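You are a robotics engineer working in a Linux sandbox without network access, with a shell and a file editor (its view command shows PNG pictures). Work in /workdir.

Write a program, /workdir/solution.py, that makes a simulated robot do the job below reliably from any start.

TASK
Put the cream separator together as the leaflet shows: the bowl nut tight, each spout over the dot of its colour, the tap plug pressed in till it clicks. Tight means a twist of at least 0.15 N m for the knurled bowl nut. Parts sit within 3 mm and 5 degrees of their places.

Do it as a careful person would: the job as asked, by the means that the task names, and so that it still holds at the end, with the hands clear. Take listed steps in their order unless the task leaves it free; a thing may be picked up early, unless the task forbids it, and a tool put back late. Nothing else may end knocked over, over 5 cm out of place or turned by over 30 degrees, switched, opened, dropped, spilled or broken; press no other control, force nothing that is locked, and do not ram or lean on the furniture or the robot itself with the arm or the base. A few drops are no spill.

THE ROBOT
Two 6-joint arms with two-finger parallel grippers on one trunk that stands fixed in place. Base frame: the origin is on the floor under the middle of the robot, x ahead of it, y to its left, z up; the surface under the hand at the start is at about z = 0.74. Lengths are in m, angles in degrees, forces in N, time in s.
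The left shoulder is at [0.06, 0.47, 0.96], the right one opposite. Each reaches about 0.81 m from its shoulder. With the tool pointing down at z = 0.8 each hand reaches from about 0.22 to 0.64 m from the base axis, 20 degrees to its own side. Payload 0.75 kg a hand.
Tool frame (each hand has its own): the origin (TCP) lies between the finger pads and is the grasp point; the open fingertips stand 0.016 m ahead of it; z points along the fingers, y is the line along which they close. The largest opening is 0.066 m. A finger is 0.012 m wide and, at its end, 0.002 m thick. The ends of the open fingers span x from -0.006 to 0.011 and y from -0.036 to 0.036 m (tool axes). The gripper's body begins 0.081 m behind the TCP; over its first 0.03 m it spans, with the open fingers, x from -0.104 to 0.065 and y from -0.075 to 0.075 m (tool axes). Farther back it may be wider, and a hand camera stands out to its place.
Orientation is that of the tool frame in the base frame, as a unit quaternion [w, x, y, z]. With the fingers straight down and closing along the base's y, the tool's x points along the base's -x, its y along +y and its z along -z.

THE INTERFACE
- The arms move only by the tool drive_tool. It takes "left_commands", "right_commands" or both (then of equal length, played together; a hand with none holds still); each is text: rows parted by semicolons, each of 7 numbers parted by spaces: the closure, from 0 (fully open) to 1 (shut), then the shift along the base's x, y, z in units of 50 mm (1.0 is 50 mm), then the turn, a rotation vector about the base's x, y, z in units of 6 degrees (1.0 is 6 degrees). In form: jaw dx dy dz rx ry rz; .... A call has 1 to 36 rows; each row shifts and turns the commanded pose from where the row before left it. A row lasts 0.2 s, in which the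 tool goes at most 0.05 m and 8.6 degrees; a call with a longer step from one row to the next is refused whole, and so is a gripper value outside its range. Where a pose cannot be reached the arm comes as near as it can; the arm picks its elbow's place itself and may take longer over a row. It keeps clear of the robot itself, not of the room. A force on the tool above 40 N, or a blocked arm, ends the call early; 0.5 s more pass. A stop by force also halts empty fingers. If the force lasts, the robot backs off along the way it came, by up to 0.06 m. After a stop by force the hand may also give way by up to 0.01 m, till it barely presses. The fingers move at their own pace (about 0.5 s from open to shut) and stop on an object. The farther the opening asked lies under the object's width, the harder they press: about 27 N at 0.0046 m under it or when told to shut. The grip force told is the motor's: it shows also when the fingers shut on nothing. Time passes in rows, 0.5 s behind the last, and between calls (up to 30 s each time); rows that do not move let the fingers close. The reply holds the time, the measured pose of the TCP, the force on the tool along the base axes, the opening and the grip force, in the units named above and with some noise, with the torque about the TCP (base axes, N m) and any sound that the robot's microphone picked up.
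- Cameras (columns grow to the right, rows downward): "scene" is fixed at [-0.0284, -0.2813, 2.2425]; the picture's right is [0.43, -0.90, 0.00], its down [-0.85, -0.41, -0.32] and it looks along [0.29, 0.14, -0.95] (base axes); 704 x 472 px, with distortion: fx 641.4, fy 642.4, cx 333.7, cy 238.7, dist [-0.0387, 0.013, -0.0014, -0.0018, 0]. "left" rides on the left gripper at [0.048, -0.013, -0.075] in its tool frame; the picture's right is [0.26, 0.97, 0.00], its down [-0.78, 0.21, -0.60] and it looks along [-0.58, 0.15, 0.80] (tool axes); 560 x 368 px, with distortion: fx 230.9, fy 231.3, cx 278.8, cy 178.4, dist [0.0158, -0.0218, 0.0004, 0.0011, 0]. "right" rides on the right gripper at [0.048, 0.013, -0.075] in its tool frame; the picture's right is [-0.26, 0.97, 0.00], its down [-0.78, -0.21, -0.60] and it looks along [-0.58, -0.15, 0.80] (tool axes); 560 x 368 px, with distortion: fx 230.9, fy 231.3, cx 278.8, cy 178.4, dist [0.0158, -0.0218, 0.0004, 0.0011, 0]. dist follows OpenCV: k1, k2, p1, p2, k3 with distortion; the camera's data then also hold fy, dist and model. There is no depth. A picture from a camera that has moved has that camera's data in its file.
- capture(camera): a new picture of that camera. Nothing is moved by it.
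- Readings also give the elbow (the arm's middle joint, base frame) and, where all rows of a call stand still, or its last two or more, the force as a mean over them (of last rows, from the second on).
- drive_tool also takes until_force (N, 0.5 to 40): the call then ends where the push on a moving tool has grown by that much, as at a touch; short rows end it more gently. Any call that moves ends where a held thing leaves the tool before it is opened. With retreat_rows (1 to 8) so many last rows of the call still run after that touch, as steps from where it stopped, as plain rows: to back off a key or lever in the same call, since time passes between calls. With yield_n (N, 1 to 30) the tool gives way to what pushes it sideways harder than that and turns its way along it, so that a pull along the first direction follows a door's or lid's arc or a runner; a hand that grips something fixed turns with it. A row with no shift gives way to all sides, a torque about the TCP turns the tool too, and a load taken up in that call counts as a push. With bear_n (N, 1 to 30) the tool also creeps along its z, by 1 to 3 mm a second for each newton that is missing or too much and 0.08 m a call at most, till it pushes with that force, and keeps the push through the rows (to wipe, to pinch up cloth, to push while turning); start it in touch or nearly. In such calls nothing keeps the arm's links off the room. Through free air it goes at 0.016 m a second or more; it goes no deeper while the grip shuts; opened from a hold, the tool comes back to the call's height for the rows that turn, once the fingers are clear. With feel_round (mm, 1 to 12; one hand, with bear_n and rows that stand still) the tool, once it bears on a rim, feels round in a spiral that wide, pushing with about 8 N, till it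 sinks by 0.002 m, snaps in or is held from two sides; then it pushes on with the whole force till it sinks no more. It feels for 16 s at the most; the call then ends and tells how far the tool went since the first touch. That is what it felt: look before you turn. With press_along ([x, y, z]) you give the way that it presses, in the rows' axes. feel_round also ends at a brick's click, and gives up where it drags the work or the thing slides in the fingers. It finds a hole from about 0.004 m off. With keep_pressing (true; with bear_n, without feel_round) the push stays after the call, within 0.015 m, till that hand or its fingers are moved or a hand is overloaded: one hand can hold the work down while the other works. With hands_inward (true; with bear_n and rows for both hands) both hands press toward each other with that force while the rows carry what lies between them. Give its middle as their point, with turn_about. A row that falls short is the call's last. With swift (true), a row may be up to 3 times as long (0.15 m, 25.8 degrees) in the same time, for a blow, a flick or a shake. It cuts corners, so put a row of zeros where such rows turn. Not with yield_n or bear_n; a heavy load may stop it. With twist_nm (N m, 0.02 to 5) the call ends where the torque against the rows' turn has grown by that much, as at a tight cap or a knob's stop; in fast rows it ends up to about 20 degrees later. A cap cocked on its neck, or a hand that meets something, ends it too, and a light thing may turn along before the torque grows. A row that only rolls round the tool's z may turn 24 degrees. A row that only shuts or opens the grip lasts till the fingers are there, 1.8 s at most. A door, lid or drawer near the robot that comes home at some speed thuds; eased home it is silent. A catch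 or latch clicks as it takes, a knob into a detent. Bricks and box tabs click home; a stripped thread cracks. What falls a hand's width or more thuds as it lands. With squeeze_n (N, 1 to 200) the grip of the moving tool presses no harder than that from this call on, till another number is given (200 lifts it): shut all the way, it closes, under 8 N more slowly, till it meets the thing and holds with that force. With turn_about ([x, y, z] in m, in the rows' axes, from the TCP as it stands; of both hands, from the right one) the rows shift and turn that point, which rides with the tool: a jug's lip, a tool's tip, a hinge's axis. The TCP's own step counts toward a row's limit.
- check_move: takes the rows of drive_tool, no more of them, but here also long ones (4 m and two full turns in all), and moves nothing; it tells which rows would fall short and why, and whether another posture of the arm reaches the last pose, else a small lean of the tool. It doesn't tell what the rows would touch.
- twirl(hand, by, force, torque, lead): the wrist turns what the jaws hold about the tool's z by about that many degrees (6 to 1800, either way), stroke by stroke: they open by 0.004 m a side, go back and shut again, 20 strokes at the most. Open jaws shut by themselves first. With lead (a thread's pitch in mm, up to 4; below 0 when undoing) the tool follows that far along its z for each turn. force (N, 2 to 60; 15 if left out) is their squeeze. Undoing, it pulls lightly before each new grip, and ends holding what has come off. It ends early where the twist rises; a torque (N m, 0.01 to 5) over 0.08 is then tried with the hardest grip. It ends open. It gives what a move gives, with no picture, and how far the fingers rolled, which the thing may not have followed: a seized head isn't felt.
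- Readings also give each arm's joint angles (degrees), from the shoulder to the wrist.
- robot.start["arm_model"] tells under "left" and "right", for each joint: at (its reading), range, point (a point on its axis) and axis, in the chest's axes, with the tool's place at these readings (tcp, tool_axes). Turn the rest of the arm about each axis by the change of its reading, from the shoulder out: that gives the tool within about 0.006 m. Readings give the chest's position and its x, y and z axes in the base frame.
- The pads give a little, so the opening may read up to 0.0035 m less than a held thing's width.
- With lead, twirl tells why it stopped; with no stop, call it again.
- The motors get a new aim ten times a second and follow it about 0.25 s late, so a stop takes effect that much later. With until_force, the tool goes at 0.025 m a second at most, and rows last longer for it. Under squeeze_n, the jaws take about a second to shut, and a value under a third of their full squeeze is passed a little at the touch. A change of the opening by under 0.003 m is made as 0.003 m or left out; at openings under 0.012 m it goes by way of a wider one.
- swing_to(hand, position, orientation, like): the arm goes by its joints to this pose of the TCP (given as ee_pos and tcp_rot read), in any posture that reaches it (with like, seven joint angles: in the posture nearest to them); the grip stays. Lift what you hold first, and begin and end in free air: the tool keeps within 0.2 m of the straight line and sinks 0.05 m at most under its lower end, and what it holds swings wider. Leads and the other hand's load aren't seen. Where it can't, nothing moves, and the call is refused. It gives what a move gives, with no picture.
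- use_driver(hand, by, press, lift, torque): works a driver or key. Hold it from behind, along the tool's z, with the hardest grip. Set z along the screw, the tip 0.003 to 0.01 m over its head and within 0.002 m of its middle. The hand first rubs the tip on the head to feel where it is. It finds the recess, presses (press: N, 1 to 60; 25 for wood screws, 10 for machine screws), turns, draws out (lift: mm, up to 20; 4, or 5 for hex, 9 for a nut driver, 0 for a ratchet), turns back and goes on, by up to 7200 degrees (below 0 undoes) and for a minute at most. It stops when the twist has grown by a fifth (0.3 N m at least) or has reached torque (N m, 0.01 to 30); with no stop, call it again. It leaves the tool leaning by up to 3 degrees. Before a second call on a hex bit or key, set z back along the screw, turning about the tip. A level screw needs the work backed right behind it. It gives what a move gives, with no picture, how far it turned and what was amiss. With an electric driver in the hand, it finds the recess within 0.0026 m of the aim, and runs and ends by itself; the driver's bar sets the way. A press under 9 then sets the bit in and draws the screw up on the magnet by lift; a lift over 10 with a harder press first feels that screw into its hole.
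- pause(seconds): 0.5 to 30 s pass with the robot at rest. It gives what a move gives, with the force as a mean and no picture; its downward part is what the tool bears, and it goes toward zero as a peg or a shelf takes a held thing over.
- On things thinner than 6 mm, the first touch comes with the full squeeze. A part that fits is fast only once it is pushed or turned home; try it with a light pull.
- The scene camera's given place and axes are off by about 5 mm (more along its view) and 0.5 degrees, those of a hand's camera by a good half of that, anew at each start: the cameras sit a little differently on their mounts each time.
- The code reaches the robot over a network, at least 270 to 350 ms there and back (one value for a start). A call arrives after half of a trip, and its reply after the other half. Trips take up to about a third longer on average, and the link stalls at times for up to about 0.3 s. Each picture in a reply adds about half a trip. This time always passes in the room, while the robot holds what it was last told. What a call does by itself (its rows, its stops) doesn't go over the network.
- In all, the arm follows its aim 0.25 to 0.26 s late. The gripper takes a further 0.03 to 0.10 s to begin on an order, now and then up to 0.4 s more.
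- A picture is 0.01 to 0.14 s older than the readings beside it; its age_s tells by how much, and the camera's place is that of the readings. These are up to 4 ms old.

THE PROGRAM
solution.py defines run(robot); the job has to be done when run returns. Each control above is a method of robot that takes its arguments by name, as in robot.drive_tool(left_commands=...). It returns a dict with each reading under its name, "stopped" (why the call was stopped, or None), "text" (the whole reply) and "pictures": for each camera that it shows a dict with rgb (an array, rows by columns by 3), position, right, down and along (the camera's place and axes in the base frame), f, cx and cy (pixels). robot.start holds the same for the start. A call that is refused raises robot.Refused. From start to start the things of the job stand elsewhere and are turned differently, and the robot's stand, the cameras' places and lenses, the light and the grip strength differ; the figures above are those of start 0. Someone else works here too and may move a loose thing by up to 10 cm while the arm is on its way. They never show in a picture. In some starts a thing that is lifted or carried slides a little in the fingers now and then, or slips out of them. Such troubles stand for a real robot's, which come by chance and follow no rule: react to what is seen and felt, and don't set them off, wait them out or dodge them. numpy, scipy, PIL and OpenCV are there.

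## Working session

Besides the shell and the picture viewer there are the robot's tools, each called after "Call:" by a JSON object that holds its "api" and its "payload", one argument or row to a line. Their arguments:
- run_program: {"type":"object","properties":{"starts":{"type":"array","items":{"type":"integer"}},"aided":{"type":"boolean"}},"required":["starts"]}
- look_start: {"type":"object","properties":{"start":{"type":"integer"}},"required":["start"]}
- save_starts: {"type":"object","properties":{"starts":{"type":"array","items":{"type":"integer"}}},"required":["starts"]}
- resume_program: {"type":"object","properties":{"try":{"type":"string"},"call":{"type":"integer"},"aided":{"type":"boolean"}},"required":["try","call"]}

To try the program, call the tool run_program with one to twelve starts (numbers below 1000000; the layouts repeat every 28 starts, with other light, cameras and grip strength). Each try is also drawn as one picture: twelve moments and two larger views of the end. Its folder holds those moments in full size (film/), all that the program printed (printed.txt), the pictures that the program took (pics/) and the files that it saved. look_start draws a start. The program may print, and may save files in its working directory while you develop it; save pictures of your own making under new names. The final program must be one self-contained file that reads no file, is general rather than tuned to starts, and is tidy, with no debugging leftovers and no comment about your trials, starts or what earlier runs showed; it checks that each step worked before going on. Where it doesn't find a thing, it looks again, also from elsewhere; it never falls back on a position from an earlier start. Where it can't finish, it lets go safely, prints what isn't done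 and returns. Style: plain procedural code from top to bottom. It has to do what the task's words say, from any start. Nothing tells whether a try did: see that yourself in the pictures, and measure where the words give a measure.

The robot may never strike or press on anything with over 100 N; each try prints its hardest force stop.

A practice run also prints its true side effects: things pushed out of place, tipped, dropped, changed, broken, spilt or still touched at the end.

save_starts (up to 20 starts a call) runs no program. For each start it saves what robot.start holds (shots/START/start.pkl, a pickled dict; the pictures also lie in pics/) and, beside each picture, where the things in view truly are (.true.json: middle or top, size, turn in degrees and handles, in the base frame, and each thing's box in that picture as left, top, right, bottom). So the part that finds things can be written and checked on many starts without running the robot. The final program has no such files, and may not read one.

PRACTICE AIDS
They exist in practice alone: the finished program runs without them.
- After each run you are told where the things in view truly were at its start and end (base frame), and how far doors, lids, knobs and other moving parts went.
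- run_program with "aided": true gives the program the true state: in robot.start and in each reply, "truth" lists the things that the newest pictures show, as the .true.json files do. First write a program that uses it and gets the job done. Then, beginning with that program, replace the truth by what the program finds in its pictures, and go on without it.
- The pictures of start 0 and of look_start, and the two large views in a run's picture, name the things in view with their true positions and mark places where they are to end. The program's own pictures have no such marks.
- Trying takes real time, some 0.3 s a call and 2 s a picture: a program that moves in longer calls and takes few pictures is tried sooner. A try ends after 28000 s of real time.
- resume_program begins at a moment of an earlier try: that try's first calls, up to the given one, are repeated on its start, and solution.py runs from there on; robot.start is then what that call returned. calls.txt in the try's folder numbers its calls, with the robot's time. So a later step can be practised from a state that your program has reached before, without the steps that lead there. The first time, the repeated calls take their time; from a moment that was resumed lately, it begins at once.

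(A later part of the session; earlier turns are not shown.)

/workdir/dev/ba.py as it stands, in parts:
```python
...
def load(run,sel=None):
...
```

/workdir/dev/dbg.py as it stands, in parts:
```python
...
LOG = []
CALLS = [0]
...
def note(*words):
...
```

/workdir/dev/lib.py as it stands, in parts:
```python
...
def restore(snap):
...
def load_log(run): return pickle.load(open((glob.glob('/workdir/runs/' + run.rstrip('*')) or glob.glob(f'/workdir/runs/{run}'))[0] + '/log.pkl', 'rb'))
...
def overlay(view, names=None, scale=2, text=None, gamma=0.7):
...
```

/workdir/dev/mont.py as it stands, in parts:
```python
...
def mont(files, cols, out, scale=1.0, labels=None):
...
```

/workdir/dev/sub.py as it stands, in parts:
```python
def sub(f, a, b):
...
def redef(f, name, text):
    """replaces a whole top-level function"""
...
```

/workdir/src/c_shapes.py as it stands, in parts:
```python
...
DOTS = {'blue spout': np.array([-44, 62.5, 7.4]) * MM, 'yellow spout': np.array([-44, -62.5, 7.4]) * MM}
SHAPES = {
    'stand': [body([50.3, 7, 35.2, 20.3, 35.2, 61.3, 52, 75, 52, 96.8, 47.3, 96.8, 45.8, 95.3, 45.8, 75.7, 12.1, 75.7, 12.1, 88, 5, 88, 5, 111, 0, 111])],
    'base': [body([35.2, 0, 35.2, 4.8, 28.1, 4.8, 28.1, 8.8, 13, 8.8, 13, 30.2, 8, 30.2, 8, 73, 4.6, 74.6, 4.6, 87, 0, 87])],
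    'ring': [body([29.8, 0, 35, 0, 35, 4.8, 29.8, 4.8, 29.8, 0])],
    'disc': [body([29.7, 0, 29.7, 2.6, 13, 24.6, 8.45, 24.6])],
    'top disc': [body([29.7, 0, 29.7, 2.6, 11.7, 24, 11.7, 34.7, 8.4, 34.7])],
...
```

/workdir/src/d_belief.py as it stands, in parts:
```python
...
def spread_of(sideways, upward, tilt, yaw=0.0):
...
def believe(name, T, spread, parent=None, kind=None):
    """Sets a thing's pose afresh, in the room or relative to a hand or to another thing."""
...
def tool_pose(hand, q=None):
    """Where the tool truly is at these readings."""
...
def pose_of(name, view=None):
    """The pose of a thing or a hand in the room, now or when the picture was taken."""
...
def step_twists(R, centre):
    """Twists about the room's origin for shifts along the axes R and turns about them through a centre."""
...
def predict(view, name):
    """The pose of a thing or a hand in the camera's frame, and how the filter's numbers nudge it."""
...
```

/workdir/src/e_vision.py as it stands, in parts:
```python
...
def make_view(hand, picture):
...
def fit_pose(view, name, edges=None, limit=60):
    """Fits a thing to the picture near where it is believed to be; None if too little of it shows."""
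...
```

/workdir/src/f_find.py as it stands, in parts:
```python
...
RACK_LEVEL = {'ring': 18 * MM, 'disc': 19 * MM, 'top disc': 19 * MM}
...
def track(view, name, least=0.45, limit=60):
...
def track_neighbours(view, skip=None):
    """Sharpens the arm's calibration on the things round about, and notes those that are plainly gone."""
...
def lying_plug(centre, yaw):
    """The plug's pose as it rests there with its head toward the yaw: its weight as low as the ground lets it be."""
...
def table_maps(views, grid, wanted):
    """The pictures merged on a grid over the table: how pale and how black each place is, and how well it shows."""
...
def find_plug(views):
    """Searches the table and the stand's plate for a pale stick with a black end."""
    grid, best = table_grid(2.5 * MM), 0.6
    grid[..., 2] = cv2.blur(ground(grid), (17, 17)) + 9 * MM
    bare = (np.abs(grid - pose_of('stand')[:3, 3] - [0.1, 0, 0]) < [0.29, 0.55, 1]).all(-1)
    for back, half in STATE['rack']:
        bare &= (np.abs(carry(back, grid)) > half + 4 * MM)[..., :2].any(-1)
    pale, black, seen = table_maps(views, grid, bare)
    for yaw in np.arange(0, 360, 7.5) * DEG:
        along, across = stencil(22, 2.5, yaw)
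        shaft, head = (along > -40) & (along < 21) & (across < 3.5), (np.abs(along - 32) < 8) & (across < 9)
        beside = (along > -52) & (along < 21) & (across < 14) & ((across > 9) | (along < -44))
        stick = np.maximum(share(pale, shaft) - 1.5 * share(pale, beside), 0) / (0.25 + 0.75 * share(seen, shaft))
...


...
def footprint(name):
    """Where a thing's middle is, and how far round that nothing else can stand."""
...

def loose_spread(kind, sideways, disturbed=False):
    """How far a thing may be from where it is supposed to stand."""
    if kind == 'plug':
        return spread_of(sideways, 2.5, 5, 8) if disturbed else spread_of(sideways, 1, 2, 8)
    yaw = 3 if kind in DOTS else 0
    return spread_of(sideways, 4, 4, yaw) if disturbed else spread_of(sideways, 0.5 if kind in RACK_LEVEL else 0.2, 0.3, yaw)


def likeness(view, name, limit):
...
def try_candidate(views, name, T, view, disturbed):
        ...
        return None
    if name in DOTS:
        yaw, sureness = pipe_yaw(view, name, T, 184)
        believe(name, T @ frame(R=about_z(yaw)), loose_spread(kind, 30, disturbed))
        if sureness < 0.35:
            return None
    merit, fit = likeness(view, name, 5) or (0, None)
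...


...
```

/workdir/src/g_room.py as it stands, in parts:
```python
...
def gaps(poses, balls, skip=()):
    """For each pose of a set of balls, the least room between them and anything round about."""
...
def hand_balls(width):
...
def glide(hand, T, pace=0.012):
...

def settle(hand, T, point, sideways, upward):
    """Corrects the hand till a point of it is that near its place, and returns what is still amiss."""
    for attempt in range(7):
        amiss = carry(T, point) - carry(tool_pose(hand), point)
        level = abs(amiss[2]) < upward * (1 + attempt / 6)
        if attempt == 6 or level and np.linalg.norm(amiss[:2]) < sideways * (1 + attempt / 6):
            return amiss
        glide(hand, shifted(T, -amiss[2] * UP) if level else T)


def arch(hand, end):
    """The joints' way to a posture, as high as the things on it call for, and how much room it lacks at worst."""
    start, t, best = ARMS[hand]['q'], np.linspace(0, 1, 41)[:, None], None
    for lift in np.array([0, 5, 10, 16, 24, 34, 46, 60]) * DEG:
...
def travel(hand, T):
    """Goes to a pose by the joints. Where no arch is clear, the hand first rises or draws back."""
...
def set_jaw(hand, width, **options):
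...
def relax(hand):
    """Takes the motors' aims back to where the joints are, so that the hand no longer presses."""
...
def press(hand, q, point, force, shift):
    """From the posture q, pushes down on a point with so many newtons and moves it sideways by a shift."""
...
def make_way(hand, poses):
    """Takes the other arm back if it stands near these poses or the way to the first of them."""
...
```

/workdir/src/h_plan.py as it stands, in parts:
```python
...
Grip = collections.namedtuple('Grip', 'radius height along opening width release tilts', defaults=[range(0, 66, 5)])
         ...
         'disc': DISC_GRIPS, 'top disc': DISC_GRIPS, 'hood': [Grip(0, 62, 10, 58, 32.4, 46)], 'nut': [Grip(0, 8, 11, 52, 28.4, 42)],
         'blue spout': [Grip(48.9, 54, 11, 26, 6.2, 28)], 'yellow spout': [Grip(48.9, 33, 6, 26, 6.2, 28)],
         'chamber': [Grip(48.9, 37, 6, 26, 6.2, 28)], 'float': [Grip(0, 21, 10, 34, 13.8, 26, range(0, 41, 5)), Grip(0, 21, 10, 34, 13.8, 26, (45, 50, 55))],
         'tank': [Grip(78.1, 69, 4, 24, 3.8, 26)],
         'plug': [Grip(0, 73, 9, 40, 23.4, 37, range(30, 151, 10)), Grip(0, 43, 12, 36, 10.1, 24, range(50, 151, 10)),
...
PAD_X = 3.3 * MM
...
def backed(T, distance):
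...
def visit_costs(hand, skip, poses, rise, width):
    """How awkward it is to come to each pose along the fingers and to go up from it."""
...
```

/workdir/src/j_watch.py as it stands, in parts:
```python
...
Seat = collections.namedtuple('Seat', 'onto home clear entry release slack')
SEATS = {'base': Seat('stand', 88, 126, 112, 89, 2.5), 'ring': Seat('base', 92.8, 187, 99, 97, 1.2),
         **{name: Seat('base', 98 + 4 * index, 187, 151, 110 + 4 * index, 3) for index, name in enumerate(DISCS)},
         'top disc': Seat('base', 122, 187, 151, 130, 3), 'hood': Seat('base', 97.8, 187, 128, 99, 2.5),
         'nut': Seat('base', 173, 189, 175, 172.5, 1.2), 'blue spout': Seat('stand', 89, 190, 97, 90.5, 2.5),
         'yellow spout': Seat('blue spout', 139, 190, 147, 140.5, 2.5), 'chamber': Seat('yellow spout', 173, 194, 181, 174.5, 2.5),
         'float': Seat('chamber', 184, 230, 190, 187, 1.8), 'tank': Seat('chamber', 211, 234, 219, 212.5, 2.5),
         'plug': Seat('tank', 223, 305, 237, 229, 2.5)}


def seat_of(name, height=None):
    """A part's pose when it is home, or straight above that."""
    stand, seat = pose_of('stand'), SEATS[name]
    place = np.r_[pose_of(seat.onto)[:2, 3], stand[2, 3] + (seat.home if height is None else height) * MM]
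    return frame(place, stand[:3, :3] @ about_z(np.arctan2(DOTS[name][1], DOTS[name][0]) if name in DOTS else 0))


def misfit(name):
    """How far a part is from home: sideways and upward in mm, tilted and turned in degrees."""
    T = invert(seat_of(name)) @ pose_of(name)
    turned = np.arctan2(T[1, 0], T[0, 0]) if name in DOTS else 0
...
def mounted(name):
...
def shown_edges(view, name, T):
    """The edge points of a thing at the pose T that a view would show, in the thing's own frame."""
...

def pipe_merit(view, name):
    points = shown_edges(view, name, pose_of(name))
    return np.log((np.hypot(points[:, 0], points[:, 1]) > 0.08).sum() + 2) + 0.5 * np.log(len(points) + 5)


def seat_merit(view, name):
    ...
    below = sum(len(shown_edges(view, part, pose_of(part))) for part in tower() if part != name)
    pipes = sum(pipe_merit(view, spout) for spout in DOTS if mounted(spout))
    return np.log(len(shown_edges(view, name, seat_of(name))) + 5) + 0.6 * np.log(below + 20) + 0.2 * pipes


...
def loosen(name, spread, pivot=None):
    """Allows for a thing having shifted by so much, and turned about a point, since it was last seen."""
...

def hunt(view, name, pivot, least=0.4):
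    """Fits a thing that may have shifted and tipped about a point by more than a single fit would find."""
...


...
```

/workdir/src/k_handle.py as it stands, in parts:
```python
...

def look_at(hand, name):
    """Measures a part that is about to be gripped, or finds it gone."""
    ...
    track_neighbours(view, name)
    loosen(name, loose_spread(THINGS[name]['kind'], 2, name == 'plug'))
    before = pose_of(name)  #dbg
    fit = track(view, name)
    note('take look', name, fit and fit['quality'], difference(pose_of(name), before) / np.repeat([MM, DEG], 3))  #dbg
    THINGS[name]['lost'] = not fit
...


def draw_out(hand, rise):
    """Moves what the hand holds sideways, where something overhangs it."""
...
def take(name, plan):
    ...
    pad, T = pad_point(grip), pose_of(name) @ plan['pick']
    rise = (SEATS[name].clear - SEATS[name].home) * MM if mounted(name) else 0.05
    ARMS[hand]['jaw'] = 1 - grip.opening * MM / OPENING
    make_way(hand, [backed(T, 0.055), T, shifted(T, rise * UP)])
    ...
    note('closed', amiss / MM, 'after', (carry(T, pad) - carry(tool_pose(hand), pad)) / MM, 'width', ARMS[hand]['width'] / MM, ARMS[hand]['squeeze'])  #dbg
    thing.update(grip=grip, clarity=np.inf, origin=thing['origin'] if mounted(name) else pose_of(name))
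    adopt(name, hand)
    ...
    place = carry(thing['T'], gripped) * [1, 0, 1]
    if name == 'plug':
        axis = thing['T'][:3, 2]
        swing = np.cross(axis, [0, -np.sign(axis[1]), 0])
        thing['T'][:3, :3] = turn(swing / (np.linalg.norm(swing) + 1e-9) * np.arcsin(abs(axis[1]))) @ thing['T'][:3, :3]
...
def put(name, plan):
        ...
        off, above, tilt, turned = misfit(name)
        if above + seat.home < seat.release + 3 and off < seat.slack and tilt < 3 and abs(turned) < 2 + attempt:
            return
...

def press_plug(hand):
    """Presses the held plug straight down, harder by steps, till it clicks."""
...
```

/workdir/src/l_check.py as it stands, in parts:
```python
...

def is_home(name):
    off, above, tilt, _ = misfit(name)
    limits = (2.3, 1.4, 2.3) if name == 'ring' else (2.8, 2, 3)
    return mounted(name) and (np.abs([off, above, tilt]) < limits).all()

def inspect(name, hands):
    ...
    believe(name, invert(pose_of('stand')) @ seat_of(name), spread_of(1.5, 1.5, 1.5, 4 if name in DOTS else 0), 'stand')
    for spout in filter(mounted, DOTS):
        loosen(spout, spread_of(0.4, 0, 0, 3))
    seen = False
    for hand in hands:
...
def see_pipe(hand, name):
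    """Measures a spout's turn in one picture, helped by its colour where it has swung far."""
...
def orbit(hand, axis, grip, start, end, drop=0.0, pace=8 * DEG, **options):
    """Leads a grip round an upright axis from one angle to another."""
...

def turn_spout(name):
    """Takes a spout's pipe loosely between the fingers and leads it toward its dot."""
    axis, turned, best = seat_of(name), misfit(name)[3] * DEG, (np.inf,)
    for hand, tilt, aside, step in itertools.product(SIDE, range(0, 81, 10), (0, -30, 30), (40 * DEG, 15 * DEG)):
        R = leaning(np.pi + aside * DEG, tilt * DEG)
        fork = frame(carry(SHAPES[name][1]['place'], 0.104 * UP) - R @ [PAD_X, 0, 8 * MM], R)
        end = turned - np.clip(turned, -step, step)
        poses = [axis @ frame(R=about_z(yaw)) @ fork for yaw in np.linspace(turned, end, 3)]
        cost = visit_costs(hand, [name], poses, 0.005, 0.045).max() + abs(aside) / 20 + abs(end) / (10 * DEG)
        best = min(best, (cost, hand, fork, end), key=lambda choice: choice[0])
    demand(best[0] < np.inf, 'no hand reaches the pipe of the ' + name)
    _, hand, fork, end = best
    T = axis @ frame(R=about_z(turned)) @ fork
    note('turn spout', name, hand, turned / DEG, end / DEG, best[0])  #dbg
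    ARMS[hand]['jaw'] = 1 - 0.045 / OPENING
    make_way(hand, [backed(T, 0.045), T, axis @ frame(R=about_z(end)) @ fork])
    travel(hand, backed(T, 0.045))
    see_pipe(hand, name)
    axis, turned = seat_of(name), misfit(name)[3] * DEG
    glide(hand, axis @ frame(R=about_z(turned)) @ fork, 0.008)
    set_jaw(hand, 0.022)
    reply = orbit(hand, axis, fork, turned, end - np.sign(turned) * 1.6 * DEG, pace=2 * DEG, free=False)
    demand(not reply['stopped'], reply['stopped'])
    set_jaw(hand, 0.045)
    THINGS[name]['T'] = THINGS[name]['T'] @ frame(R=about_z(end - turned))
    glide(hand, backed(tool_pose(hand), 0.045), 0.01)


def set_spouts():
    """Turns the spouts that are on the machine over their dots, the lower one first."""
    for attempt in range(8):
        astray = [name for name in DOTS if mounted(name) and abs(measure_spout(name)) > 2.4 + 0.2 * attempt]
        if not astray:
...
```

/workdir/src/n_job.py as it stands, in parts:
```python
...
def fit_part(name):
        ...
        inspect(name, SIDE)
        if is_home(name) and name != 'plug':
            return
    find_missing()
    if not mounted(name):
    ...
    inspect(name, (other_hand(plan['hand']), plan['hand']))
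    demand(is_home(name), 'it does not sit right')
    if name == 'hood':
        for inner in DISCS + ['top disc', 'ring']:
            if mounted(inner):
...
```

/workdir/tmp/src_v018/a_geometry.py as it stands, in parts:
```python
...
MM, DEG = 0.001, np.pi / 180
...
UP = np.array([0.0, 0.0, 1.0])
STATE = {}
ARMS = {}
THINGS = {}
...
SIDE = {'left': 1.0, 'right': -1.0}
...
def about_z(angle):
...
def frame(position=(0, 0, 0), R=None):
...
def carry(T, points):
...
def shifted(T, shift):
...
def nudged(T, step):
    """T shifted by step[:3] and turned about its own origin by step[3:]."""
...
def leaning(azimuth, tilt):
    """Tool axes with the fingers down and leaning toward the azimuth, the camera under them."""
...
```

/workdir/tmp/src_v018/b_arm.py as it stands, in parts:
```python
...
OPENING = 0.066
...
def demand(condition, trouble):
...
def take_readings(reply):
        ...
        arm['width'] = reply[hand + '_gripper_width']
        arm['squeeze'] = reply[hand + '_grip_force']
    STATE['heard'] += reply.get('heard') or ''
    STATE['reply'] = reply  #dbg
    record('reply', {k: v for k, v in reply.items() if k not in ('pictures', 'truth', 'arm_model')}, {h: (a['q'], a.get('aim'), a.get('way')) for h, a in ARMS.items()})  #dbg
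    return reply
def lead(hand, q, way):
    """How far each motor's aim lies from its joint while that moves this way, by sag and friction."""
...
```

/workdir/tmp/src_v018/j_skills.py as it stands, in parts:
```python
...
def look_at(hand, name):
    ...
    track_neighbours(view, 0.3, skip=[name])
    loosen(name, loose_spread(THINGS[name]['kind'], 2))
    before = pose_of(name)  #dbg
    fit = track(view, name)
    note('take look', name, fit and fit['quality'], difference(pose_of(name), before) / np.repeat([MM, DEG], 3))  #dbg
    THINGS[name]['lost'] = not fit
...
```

View /workdir/tmp/m.png

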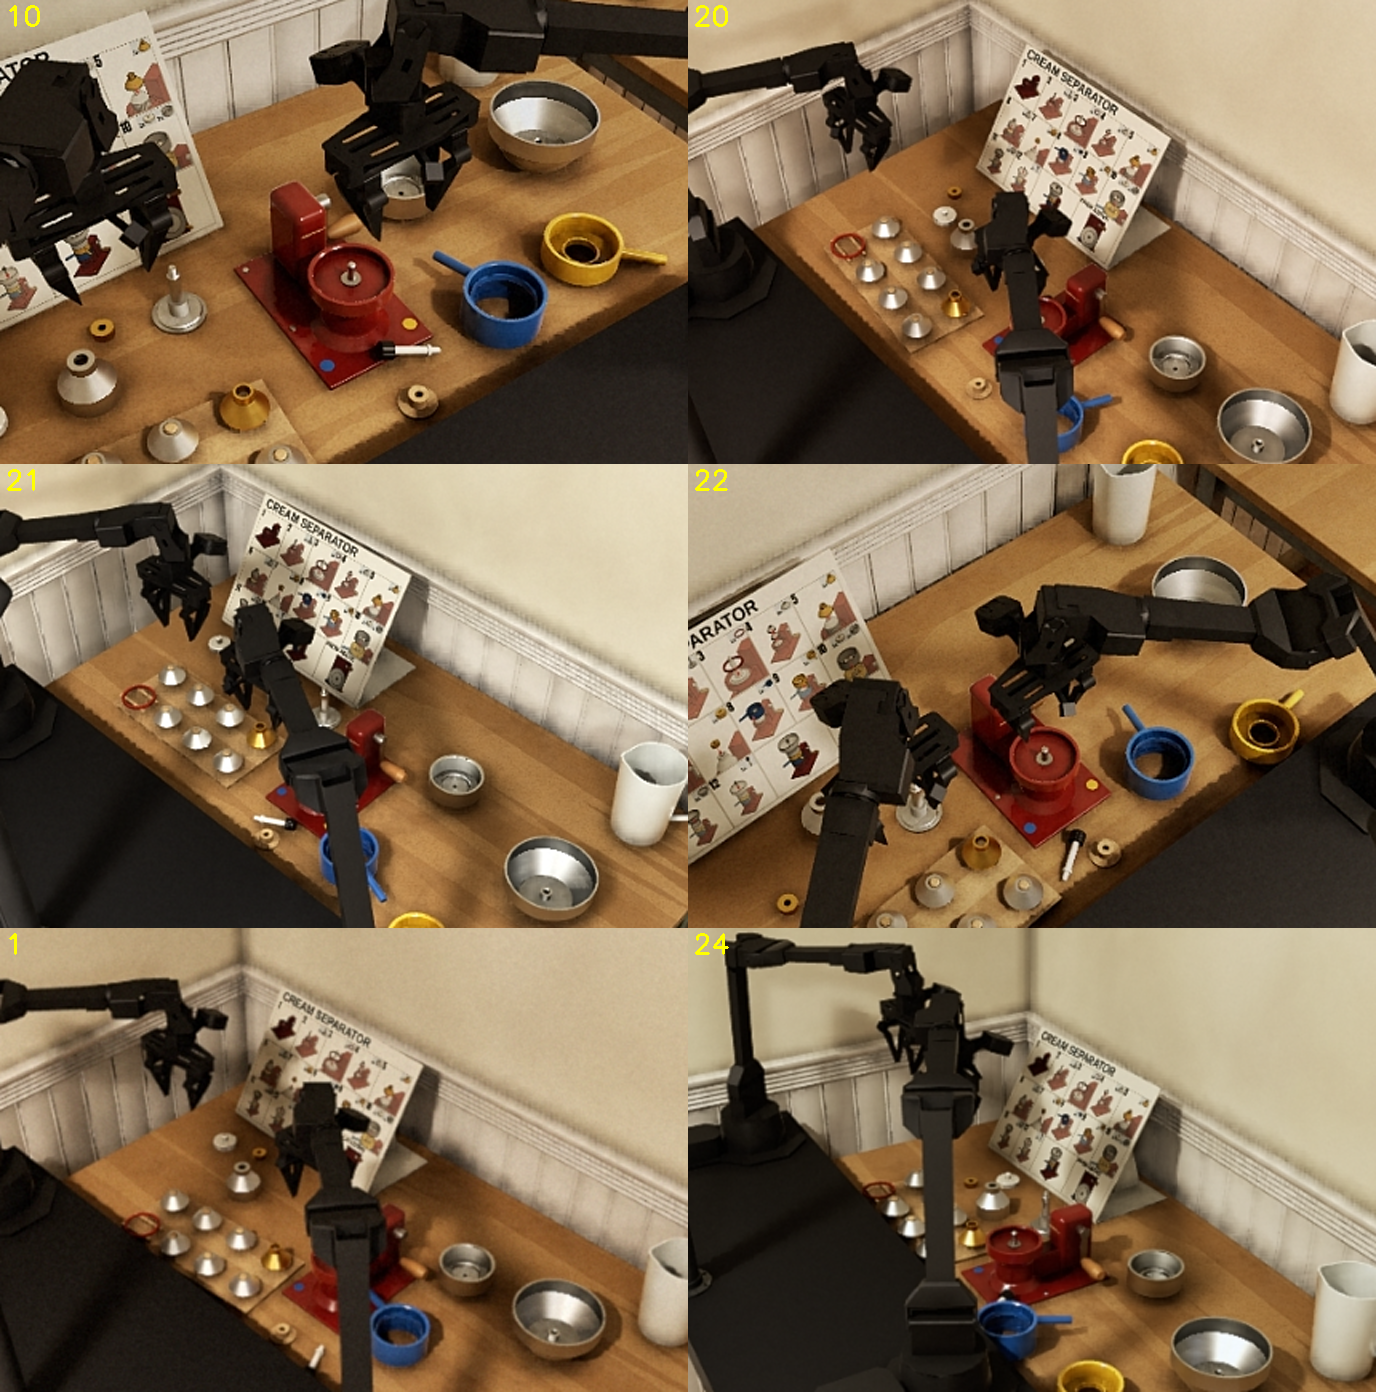

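```bash
cd /workdir; cat > dev/t35.py <<'E'
exec(open('/workdir/dev/lib.py').read())
L=load_log('021_start24'); call=0
for e in L:
    if e[0]=='picture':
        call=e[5]
        if call in (53,68,83):
            restore(e[3]); T=tool_pose('right'); print(call,'plug',pose_of('plug')[:3,3]*1000,carry(pose_of('plug'),.073*UP)*1000,'stand',pose_of('stand')[:3,3]*1000)
    if e[0]=='reply' and call in (48,62,77):
        if call==48 and 'once' not in STATE: STATE['once']=1
        snap=[x for x in L if x[0]=='picture' and x[5]>call][0][3]; restore(snap)
        q=e[2]['right'][0]; T=tool_pose('right',q); B=hand_balls(e[1]['right_gripper_width']); g=np.array([gaps([T],b[None],['plug'])[0] for b in B])
        print(' ',call,e[1]['time'],(carry(T,[PAD_X,0,.016])*1000).round(1),T[:3,2].round(2),'aimz',(tool_pose('right',e[2]['right'][1]-lead('right',q,np.zeros(6)))[2,3]-T[2,3])*1000,e[1]['right_contact_force'],e[1]['right_wrist_torque'],'gap %.1f'%(g.min()*1000),(B[g.argmin()]*1000).round(),(e[1]['stopped'] or '')[:30])
for n in sorted(glob.glob('/workdir/tmp/snap_*.pkl'),key=lambda f:int(f.split('_')[1][:-4])):
    restore(pickle.load(open(n,'rb'))); s=pose_of('stand')[:3,3]; P=pose_of('plug')
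    print(n[18:-4],(s[:2]*1000).round(),'tip',((P[:3,3]-s)*1000).round(),'head',((carry(P,.073*UP)-s)*1000).round())
E
OMP_NUM_THREADS=1 python dev/t35.py
```

```text
  48 137.1 [ 289.3 -217.1  751.5] [ 0.2  -0.19 -0.96] aimz -11.962322204466913 [-4.4, 1.8, 25.7] [0.11, 0.4, -0.01] gap 1.6 [ 1. 18. 14.  2.] 
  48 138.4 [ 289.4 -217.   751.4] [ 0.2  -0.19 -0.96] aimz -11.794471981801058 [-7.3, 1.5, 32.7] [0.21, 0.5, 0.03] gap 1.5 [ 1. 18. 14.  2.] 
  48 139.7 [ 289.5 -216.9  751.3] [ 0.2  -0.18 -0.96] aimz -11.767952993861574 [-9.6, 0.7, 36.6] [0.31, 0.56, 0.05] gap 1.5 [ 1. 18. 14.  2.] 
  48 141.2 [ 289.2 -217.3  751.6] [ 0.2  -0.18 -0.96] aimz -12.054417529044127 [-2.3, -0.9, 6.7] [0.46, 0.07, 0.1] gap 1.9 [ 1. 19. 14.  2.] stopped in row 2 (right hand):
53 plug [ 248.5162 -230.9427  744.3162] [ 317.9539 -210.8001  754.3994] stand [ 359.8772 -150.9801  740.0199]
  62 164.4 [ 289.9 -216.1  751.3] [ 0.27 -0.16 -0.95] aimz -11.60912048601026 [-6.5, 2.5, 22.8] [0.08, 0.36, 0.01] gap 4.8 [ 7. 19. 15.  2.] 
  62 165.8 [ 290.  -216.   751.1] [ 0.27 -0.16 -0.95] aimz -11.39329836196068 [-7.6, 2.6, 29.4] [0.21, 0.45, 0.02] gap 4.7 [ 7. 19. 15.  2.] 
  62 167.1 [ 289.9 -215.8  751.2] [ 0.27 -0.16 -0.95] aimz -9.24990441103224 [-19.0, -12.0, 30.4] [0.3, 0.39, 0.31] gap 4.8 [ 7. 19. 15.  2.] 
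  62 168.3 [ 290.  -215.8  751.1] [ 0.27 -0.16 -0.95] aimz -9.18672143872923 [-17.9, -8.4, 34.0] [0.08, 0.54, 0.07] gap 4.7 [ 7. 19. 15.  2.] 
  62 169.6 [ 289.7 -216.   751.3] [ 0.27 -0.16 -0.95] aimz -9.327542157549718 [-1.4, 0.5, 6.7] [0.42, 0.05, 0.18] gap 4.8 [ 7. 19. 15.  2.] stopped in row 2 (right hand):
68 plug [ 249.4985 -230.6315  744.2922] [ 318.3128 -208.488   754.4536] stand [ 359.9406 -150.9803  739.9997]
  77 193.1 [ 290.3 -215.5  746.7] [ 0.16  0.11 -0.98] aimz -8.3978157891067 [-0.2, 1.2, 20.1] [-0.65, -0.06, -0.13] gap -1.0 [ 17. -36. -43.  16.] 
  77 194.4 [ 290.3 -215.4  746.7] [ 0.16  0.11 -0.98] aimz -8.419680285981945 [-3.9, 0.4, 25.2] [-0.73, -0.07, -0.14] gap -1.2 [ 17. -36. -43.  16.] 
  77 195.7 [ 290.3 -215.7  746.7] [ 0.16  0.11 -0.98] aimz -8.399451765371158 [-4.3, -1.2, 24.3] [-0.77, -0.08, -0.14] gap -2.2 [ 17. -36. -43.  16.] 
  77 197.1 [ 290.4 -215.6  746.8] [ 0.16  0.11 -0.98] aimz -8.45280846648555 [-4.0, -0.8, 24.3] [-0.67, -0.07, -0.12] gap -1.2 [ 17. -36. -43.  16.] 
  77 198.2 [ 292.1 -216.   748.3] [ 0.16  0.12 -0.98] aimz -9.381769249631411 [-2.9, 3.6, 2.9] [-0.02, 0.01, 0.03] gap 0.5 [  7. -12.  15.   2.] stopped in row 1 (right hand):
83 plug [ 250.0308 -230.2317  741.116 ] [ 317.7951 -206.4381  754.1878] stand [ 360.0145 -150.8745  740.0058]
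0 [ 399. -105.] tip [-85.  55.   6.] head [-113.  -12.   12.]
2 [457. -46.] tip [ 113. -220.    6.] head [  42. -201.   12.]
3 [404. -98.] tip [-16.  40.  13.] head [-79.  77.  19.]
4 [ 406. -103.] tip [259.  63.   6.] head [223. 126.  12.]
5 [ 451. -156.] tip [107.  74.  13.] head [40. 46. 19.]
6 [406. -48.] tip [-145.  -43.    6.] head [-94.   8.  12.]
7 [361. -51.] tip [170.  61.  11.] head [243.  61.  12.]
8 [ 460. -159.] tip [-143.  -89.    6.] head [-107.  -26.   12.]
9 [408. -53.] tip [-123.  104.    6.] head [-123.   31.   12.]
10 [ 408. -107.] tip [-98. -67.   4.] head [-71.  -1.  19.]
11 [401. -94.] tip [-49.  16.  15.] head [-106.  -28.   12.]
12 [ 404. -105.] tip [101. 100.   5.] head [65. 38. 21.]
13 [409. -56.] tip [220. -54.   6.] head [257.   9.  12.]
14 [413.  -2.] tip [  46. -211.    6.] head [  74. -143.   12.]
15 [ 351. -103.] tip [-92.  22.   5.] head [-73. -47.  18.]
16 [460. -52.] tip [134. -54.  15.] head [  82. -105.   12.]
17 [ 451. -154.] tip [-156. -104.    6.] head [-86. -85.  12.]
18 [405. 101.] tip [-120.    3.    6.] head [-120.   76.   12.]
19 [410. -49.] tip [  15. -301.    6.] head [  42. -234.   12.]
23 [ 506. -104.] tip [-199.   81.    6.] head [-126.   81.   12.]
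24 [ 359. -151.] tip [-113.  -77.    5.] head [-44. -58.  21.]
25 [ 356. -108.] tip [  96. -138.    5.] head [114. -69.  21.]
26 [454. -51.] tip [159. -26.  15.] head [149. -98.  12.]
27 [ 404. -153.] tip [-113.   43.    6.] head [-176.   79.   12.]
```

```bash
cd /workdir; cat > tmp/p1.py <<'E'
exec(open('/workdir/dev/sub.py').read())
sub('b', "        arm['squeeze'] = reply[hand + '_grip_force']\n", "        arm['squeeze'] = reply[hand + '_grip_force']  #dbg\n        arm['borne'] = reply[hand + '_contact_force'][2]\n")
sub('b', "{k: v for k, v in reply.items() if k not in ('pictures', 'truth', 'arm_model')}", "dict({k: v for k, v in reply.items() if k not in ('pictures', 'truth', 'arm_model', 'text')}, call=CALLS[0], true=brief(reply.get('truth')))")
redef('g', 'settle', '''
def settle(hand, T, point, sideways, upward):
    """Corrects the hand till a point of it is that near its place, or as low as what lies under it allows."""
    for attempt in range(7):
        if ARMS[hand]['borne'] > 16:
            relax(hand)
            T = shifted(T, (tool_pose(hand)[2, 3] + 0.5 * MM - T[2, 3]) * UP)
        amiss = carry(T, point) - carry(tool_pose(hand), point)
        level = abs(amiss[2]) < upward * (1 + attempt / 6)
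        if attempt == 6 or level and np.linalg.norm(amiss[:2]) < sideways * (1 + attempt / 6):
            return
        glide(hand, shifted(T, -amiss[2] * UP) if level else T)
''')
sub('h', "'yellow spout': [Grip(48.9, 33, 6, 26, 6.2, 28)]", "'yellow spout': [Grip(48.9, 41, -2.5, 26, 6.2, 28)]")
sub('h', "'chamber': [Grip(48.9, 37, 6, 26, 6.2, 28)]", "'chamber': [Grip(48.9, 45, -2.5, 26, 6.2, 28)]")
sub('h', "Grip(78.1, 69, 4, 24, 3.8, 26)", "Grip(78.1, 77, -4.5, 24, 3.8, 26)")
sub('j', "Seat('stand', 88, 126, 112, 89, 2.5)", "Seat('stand', 88, 126, 112, 90.5, 2.5)")
sub('j', "Seat('base', 97.8, 187, 128, 99, 2.5)", "Seat('base', 97.8, 187, 128, 100.5, 2.5)")
sub('j', "Seat('stand', 89, 190, 97, 90.5, 2.5)", "Seat('stand', 89, 190, 97, 93.5, 2.5)")
sub('j', "139, 190, 147, 140.5, 2.5", "139, 190, 147, 143, 2.5")
sub('j', "173, 194, 181, 174.5, 2.5", "173, 194, 181, 177, 2.5")
sub('j', "211, 234, 219, 212.5, 2.5", "211, 234, 219, 215, 2.5")
sub('j', "223, 305, 237, 229, 2.5)}\n", "223, 305, 237, 226.5, 2.5)}\nCUPS = ['blue spout', 'yellow spout', 'chamber', 'tank']\n")
redef('j', 'seat_of', '''
def seat_of(name, height=None):
    """A part's pose when it is home, or straight above that. The cups have play and are kept toward the spindle."""
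    stand, seat = pose_of('stand'), SEATS[name]
    below = pose_of(seat.onto)[:3, 3]
    rise = (seat.home if height is None else height) - (SEATS[seat.onto].home if seat.onto in SEATS else 0)
    inward = np.clip(stand[:2, 3] - below[:2], -0.4 * MM, 0.4 * MM) * (name in CUPS)
    yaw = np.arctan2(DOTS[name][1], DOTS[name][0]) if name in DOTS else 0
    return frame(below + np.r_[inward, rise * MM], stand[:3, :3] @ about_z(yaw))
''')
sub('j', '''def pipe_merit(view, name):
    points = shown_edges(view, name, pose_of(name))''', '''def pipe_merit(view, name, T=None):
    points = shown_edges(view, name, pose_of(name) if T is None else T)''')
sub('j', '''for spout in DOTS if mounted(spout))
''', '''for spout in DOTS if mounted(spout))
    pipes += 2 * pipe_merit(view, name, seat_of(name, SEATS[name].entry)) if name in DOTS else 0
''')
sub('j', '''def hunt(view''', '''def loosen_turn(name, angle, pivot):
    """Allows for a held thing having swung about a line through a point, along its own axis."""
    thing = THINGS[name]
    step = step_twists(np.eye(3), pivot - thing['T'][:3, 3])[:, 3:] @ thing['T'][:3, 2] * angle
    STATE['P'][np.ix_(thing['slot'], thing['slot'])] += np.outer(step, step)


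def loosen_cups():
    """Whatever touches the cups may slide them within their play and spin them."""
    for level, name in enumerate(filter(mounted, CUPS), 1):
        loosen(name, spread_of(0.45 * np.sqrt(level), 0.1, 0.1, 3 if name in DOTS else 0))


def hunt(view''')
sub('k', '''    if name == 'plug':
        draw_out(hand, rise)
''', '''    if name in DOTS:
        loosen_turn(name, 4 * DEG, pad)
    if name == 'plug' and loose:
        draw_out(hand, rise)
''')
sub('k', '''    rise = (SEATS[name].clear - SEATS[name].home) * MM if mounted(name) else 0.05
''', '''    loose = not mounted(name)
    rise = 0.05 if loose else (SEATS[name].clear - SEATS[name].home) * MM
''')
sub('k', "origin=thing['origin'] if mounted(name) else pose_of(name))", "origin=pose_of(name) if loose else thing['origin'])")
sub('k', '''    loosen(name, loose_spread(THINGS[name]['kind'], 2, name == 'plug'))
    before = pose_of(name)  #dbg
    fit = track(view, name)
''', '''    loosen(name, loose_spread(THINGS[name]['kind'], 2))
    before = pose_of(name)  #dbg
    fit = track_lying_plug(view) if name == 'plug' and not mounted(name) else track(view, name)
''')
sub('k', '''def look_at(hand''', '''def track_lying_plug(view):
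    """Measures the plug as it rests on the table or the plate, whichever way round it fits better."""
    centre, axis, trials = footprint('plug')[0], pose_of('plug')[:3, 2], []
    for yaw in np.arctan2(axis[1], axis[0]) + np.array([0, np.pi]):
        T = lying_plug(centre, yaw)
        for _ in range(2):
            believe('plug', T, loose_spread('plug', 4))
            fit = fit_pose(view, 'plug')
            if fit:
                step = STATE['P'] @ predict(view, 'plug')[1].T @ fit['pull']
                T = nudged(T, step[THINGS['plug']['slot']])
                T = lying_plug(carry(T, 41 * MM * UP), np.arctan2(T[1, 2], T[0, 2]))
        trials.append((fit['quality'] - 0.05 * len(trials) if fit else 0, T))
    note('plug ways', [round(float(t[0]), 2) for t in trials])  #dbg
    believe('plug', max(trials, key=lambda trial: trial[0])[1], loose_spread('plug', 3))
    return track(view, 'plug', 0.36)


def look_at(hand''')
redef('f', 'loose_spread', '''
def loose_spread(kind, sideways, disturbed=False):
    """How far a thing may be from where it is supposed to stand."""
    if kind == 'plug':
        return spread_of(sideways, 0.7, 1.2, 8)
    yaw = 3 if kind in DOTS else 0
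    return spread_of(sideways, 4, 4, yaw) if disturbed else spread_of(sideways, 0.5 if kind in RACK_LEVEL else 0.2, 0.3, yaw)
''')
sub('f', '''    pale, black, seen = table_maps(views, grid, bare)
''', '''    for back, half in STATE['leaflet']:
        bare &= (np.abs(carry(back, grid) - [0.16, 0, 0]) > [0.15, half[1] + 0.07, 1]).any(-1)
    pale, black, seen = table_maps(views, grid, bare)
''')
sub('k', "if above + seat.home < seat.release + 3 and off", "if above + seat.home < seat.release + 2.5 and off")
sub('l', '''    for spout in filter(mounted, DOTS):
        loosen(spout, spread_of(0.4, 0, 0, 3))
''', '''    loosen_cups()
''')
sub('l', "    limits = (2.3, 1.4, 2.3) if name == 'ring' else (2.8, 2, 3)\n", "    limits = {'ring': (2.3, 1.4, 2.3), 'float': (2.8, 4, 5), 'plug': (5, 3, 5)}.get(name, (2.8, 2, 3))\n")
redef('l', 'turn_spout', '''
def turn_spout(name):
    """Straddles a spout's pipe with open fingers and pushes it toward its dot with one of them."""
    axis, turned, best = seat_of(name), misfit(name)[3] * DEG, (np.inf,)
    for hand, tilt, aside, step in itertools.product(SIDE, range(0, 81, 10), np.array([0, -25, 25]) * DEG, (40 * DEG, 15 * DEG)):
        R = leaning(np.pi + aside, tilt * DEG)
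        fork = frame(carry(SHAPES[name][1]['place'], 0.104 * UP) - R @ [PAD_X, 0, 8 * MM], R)
        play = np.sign(turned) * (FORK / 2 * np.cos(aside) - 9 * MM * abs(np.sin(aside)) - 7 * MM) / 0.11
        end = turned - np.clip(turned, -step, step)
        poses = [axis @ frame(R=about_z(yaw)) @ fork for yaw in np.linspace(turned, end - play, 3)]
        cost = visit_costs(hand, [name], poses, 0.005, FORK + 8 * MM).max() + abs(aside) / (15 * DEG) + abs(end) / (10 * DEG)
        best = min(best, (cost, hand, fork, end, play), key=lambda choice: choice[0])
    demand(best[0] < np.inf, 'no hand reaches the pipe of the ' + name)
    _, hand, fork, end, play = best
    T = axis @ frame(R=about_z(turned)) @ fork
    note('turn spout', name, hand, turned / DEG, end / DEG, play / DEG, best[0])  #dbg
    ARMS[hand]['jaw'] = 1 - FORK / OPENING
    make_way(hand, [backed(T, 0.045), T, axis @ frame(R=about_z(end - play)) @ fork])
    travel(hand, backed(T, 0.045))
    see_pipe(hand, name)
    axis, turned = seat_of(name), misfit(name)[3] * DEG
    glide(hand, axis @ frame(R=about_z(turned)) @ fork, 0.008)
    reply = orbit(hand, axis, fork, turned, end - play, 2 * MM, 2 * DEG, free=False)
    demand(not reply['stopped'], reply['stopped'])
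    set_jaw(hand, FORK + 8 * MM)
    THINGS[name]['T'] = THINGS[name]['T'] @ frame(R=about_z(end - turned))
    loosen_cups()
    glide(hand, backed(tool_pose(hand), 0.045), 0.01)
''')
sub('l', "def is_home(name):", "FORK = 0.04\n\n\ndef is_home(name):")
sub('l', "> 2.4 + 0.2 * attempt]", "> 3 + 0.1 * attempt]")
redef('k', 'press_plug', '''
def clicked():
    return 'snap' in STATE['heard'] or 'click' in STATE['heard']


def press_plug(hand):
    """Presses the held plug straight down, harder by steps, till it clicks."""
    q, head, shift = ARMS[hand]['q'], carry(pose_of('plug'), 0.074 * UP), np.zeros(3)
    for force in range(5, 41, 4):
        if clicked():
            break
        reply = press(hand, q, head, force, shift)
        astray = (carry(pose_of('plug'), 0.074 * UP) - head) * [1, 1, 0]
        shift -= 0.5 * astray
        note('press', force, misfit('plug'), astray / MM, reply[hand + '_contact_force'], reply['stopped'], STATE['heard'])  #dbg
        if reply['stopped']:
            break
    relax(hand)
''')
sub('n', '''        if is_home(name) and name != 'plug':
            return
''', '''        if clicked() if name == 'plug' else is_home(name):
            return demand(is_home(name), 'it does not sit right')
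''')
sub('n', '''    demand(is_home(name), 'it does not sit right')
    if name == 'hood':''', '''    demand(is_home(name), 'it does not sit right')
    demand(name != 'plug' or clicked(), 'it does not click')
    if name == 'hood':''')
E
python tmp/p1.py && cat >> dev/dbg.py <<'E'
def brief(t):
    t = (t['things'] if isinstance(t, dict) else t) or []
    return {x['name']: (x['centre'][0], x['centre'][1], x['foot_top_z'][0], x['yaw'], x['tilt']) for x in t if x['foot_top_z'][0] > 0.8 or 'plug' in x['name']}
E
cat > dev/t36.py <<'E'
# the plug's close looks again
exec(open('/workdir/dev/lib.py').read())
ims=[]
for run,calls in (('021_start24',(28,38,46,48,60,62,75,77,95)),('021_start2',(184,186)),('021_start27',(28,30))):
    L=load_log(run)
    for e in L:
        if e[0]=='picture' and e[5] in calls:
            restore(e[3]); 
            for a in ARMS.values(): a['borne']=0
            v=make_view(e[1],e[2]); track_neighbours(v,'plug'); LOG.clear(); f=track_lying_plug(v); P=pose_of('plug')
            print(run,e[5],f and round(f['quality'],2),[x[2] for x in LOG if x[0]=='note'],(carry(P,.041*UP)*1000).round(1),round(np.arctan2(P[1,2],P[0,2])/DEG),round(np.arccos(P[2,2])/DEG),brief(e[4]).get('tap plug'))
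            ims.append(overlay(v,['plug'],0.6,str(e[5])))
mont(ims,4,'/workdir/tmp/m.png')
E
OMP_NUM_THREADS=1 python dev/t36.py
```

```text
021_start24 28 0.73 ['plug ways [0.46, 0.7]'] [ 282.3 -218.3  755. ] 19 76 None
021_start24 38 0.69 ['plug ways [0.71, 0.26]'] [ 282.9 -218.6  754.8] 19 76 None
021_start24 46 0.54 ['plug ways [0.54, 0.37]'] [ 288.3 -219.   750.2] 17 81 None
021_start24 48 0.53 ['plug ways [0.47, 0.22]'] [ 287.6 -219.4  750.2] 17 81 None
021_start24 60 0.63 ['plug ways [0.65, 0.48]'] [ 282.9 -219.2  752.7] 18 78 None
021_start24 62 0.5 ['plug ways [0.49, 0.31]'] [ 287.9 -218.4  750.4] 18 80 None
021_start24 75 0.7 ['plug ways [0.69, 0.35]'] [ 282.5 -219.   753.5] 19 78 None
021_start24 77 0.71 ['plug ways [0.71, 0.31]'] [ 282.9 -218.8  752.8] 19 78 None
021_start24 95 None ['plug ways [0.29, 0.2]'] [ 281.7 -216.8  753.6] 19 77 None
021_start2 184 0.76 ['plug ways [0.66, 0.42]'] [ 525.4 -252.1  748.6] 169 86 None
021_start2 186 0.74 ['plug ways [0.73, 0.42]'] [ 524.9 -252.2  748.9] 169 86 None
021_start27 28 0.83 ['plug ways [0.29, 0.77]'] [ 272.5 -100.2  750. ] -27 86 None
021_start27 30 0.83 ['plug ways [0.3, 0.78]'] [ 272.6 -100.3  750.4] -27 85 None
```

```bash
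cd /workdir && wc -l src/* && cat dev/mk.sh dev/build.sh dev/xmain.py && ls runs 2>/dev/null | tail -5; ls
```

```text
   134 src/a_geometry.py
    77 src/b_arm.py
    50 src/c_shapes.py
   132 src/d_belief.py
   372 src/e_vision.py
   286 src/f_find.py
   256 src/g_room.py
   100 src/h_plan.py
    92 src/i_survey.py
   146 src/j_watch.py
   278 src/k_handle.py
   106 src/l_check.py
   112 src/m_nut.py
    80 src/n_job.py
    27 src/z_run.py
  2248 total
#!/bin/bash
# mk.sh "python expr for PARTS" ["RESUME tuple"] : dev build
cd /workdir; (sed '/^def run(robot)/,$d' src/z_run.py; echo "PARTS = $1"; echo "RESUME = ${2:-None}"; cat dev/xmain.py) > tmp/main.py; dev/build.sh tmp/main.py
#!/bin/bash
# dev build: modules + debugging helpers + the given main
cd /workdir; (cat src/a_geometry.py dev/dbg.py; for f in src/[b-y]_*.py; do cat $f; done; cat ${1:-src/z_run.py}) > solution.py; python -m py_compile solution.py
def run(robot):
    robot = Counted(robot)
    try:
        if RESUME:
            load_checkpoint(robot, *RESUME)
        else:
            start_up(robot)
            survey()
            checkpoint('survey')
        for name in list(SEATS):
            if name not in PARTS: del SEATS[name]
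        todo = list(steps())
        if RESUME and RESUME[1] != 'survey':
            todo = todo[int(RESUME[1].split()[0]) + 1:]
        first = len(list(steps())) - len(todo)
        for index, (aim, step, names) in enumerate(todo, first):
            persist(step, *names)
            note('DONE', aim, truth_of(*TRUTH.get(names[0], names)) if names else '')
            checkpoint('%d %s' % (index, aim))
            save_log()
    except Exception as e:
        import traceback; note('CRASH', traceback.format_exc()); print(traceback.format_exc()[-300:])
    try:
        free_hands(); park('right'); park('left')
    except Exception as e:
        import traceback; note('CRASH', traceback.format_exc()); print(traceback.format_exc()[-300:])
    save_log()
TRUTH = {'blue spout': ['skim'], 'yellow spout': ['spout'], 'chamber': ['chamber', 'spout'], 'tank': ['tank', 'spout'], 'plug': ['plug', 'tank'], 'top disc': ['brass']}
022_start2
022_start27
022_start3
022_start6
022_start9
__pycache__
dev
pics
runs
shots
solution.py
src
start0
tmp
```

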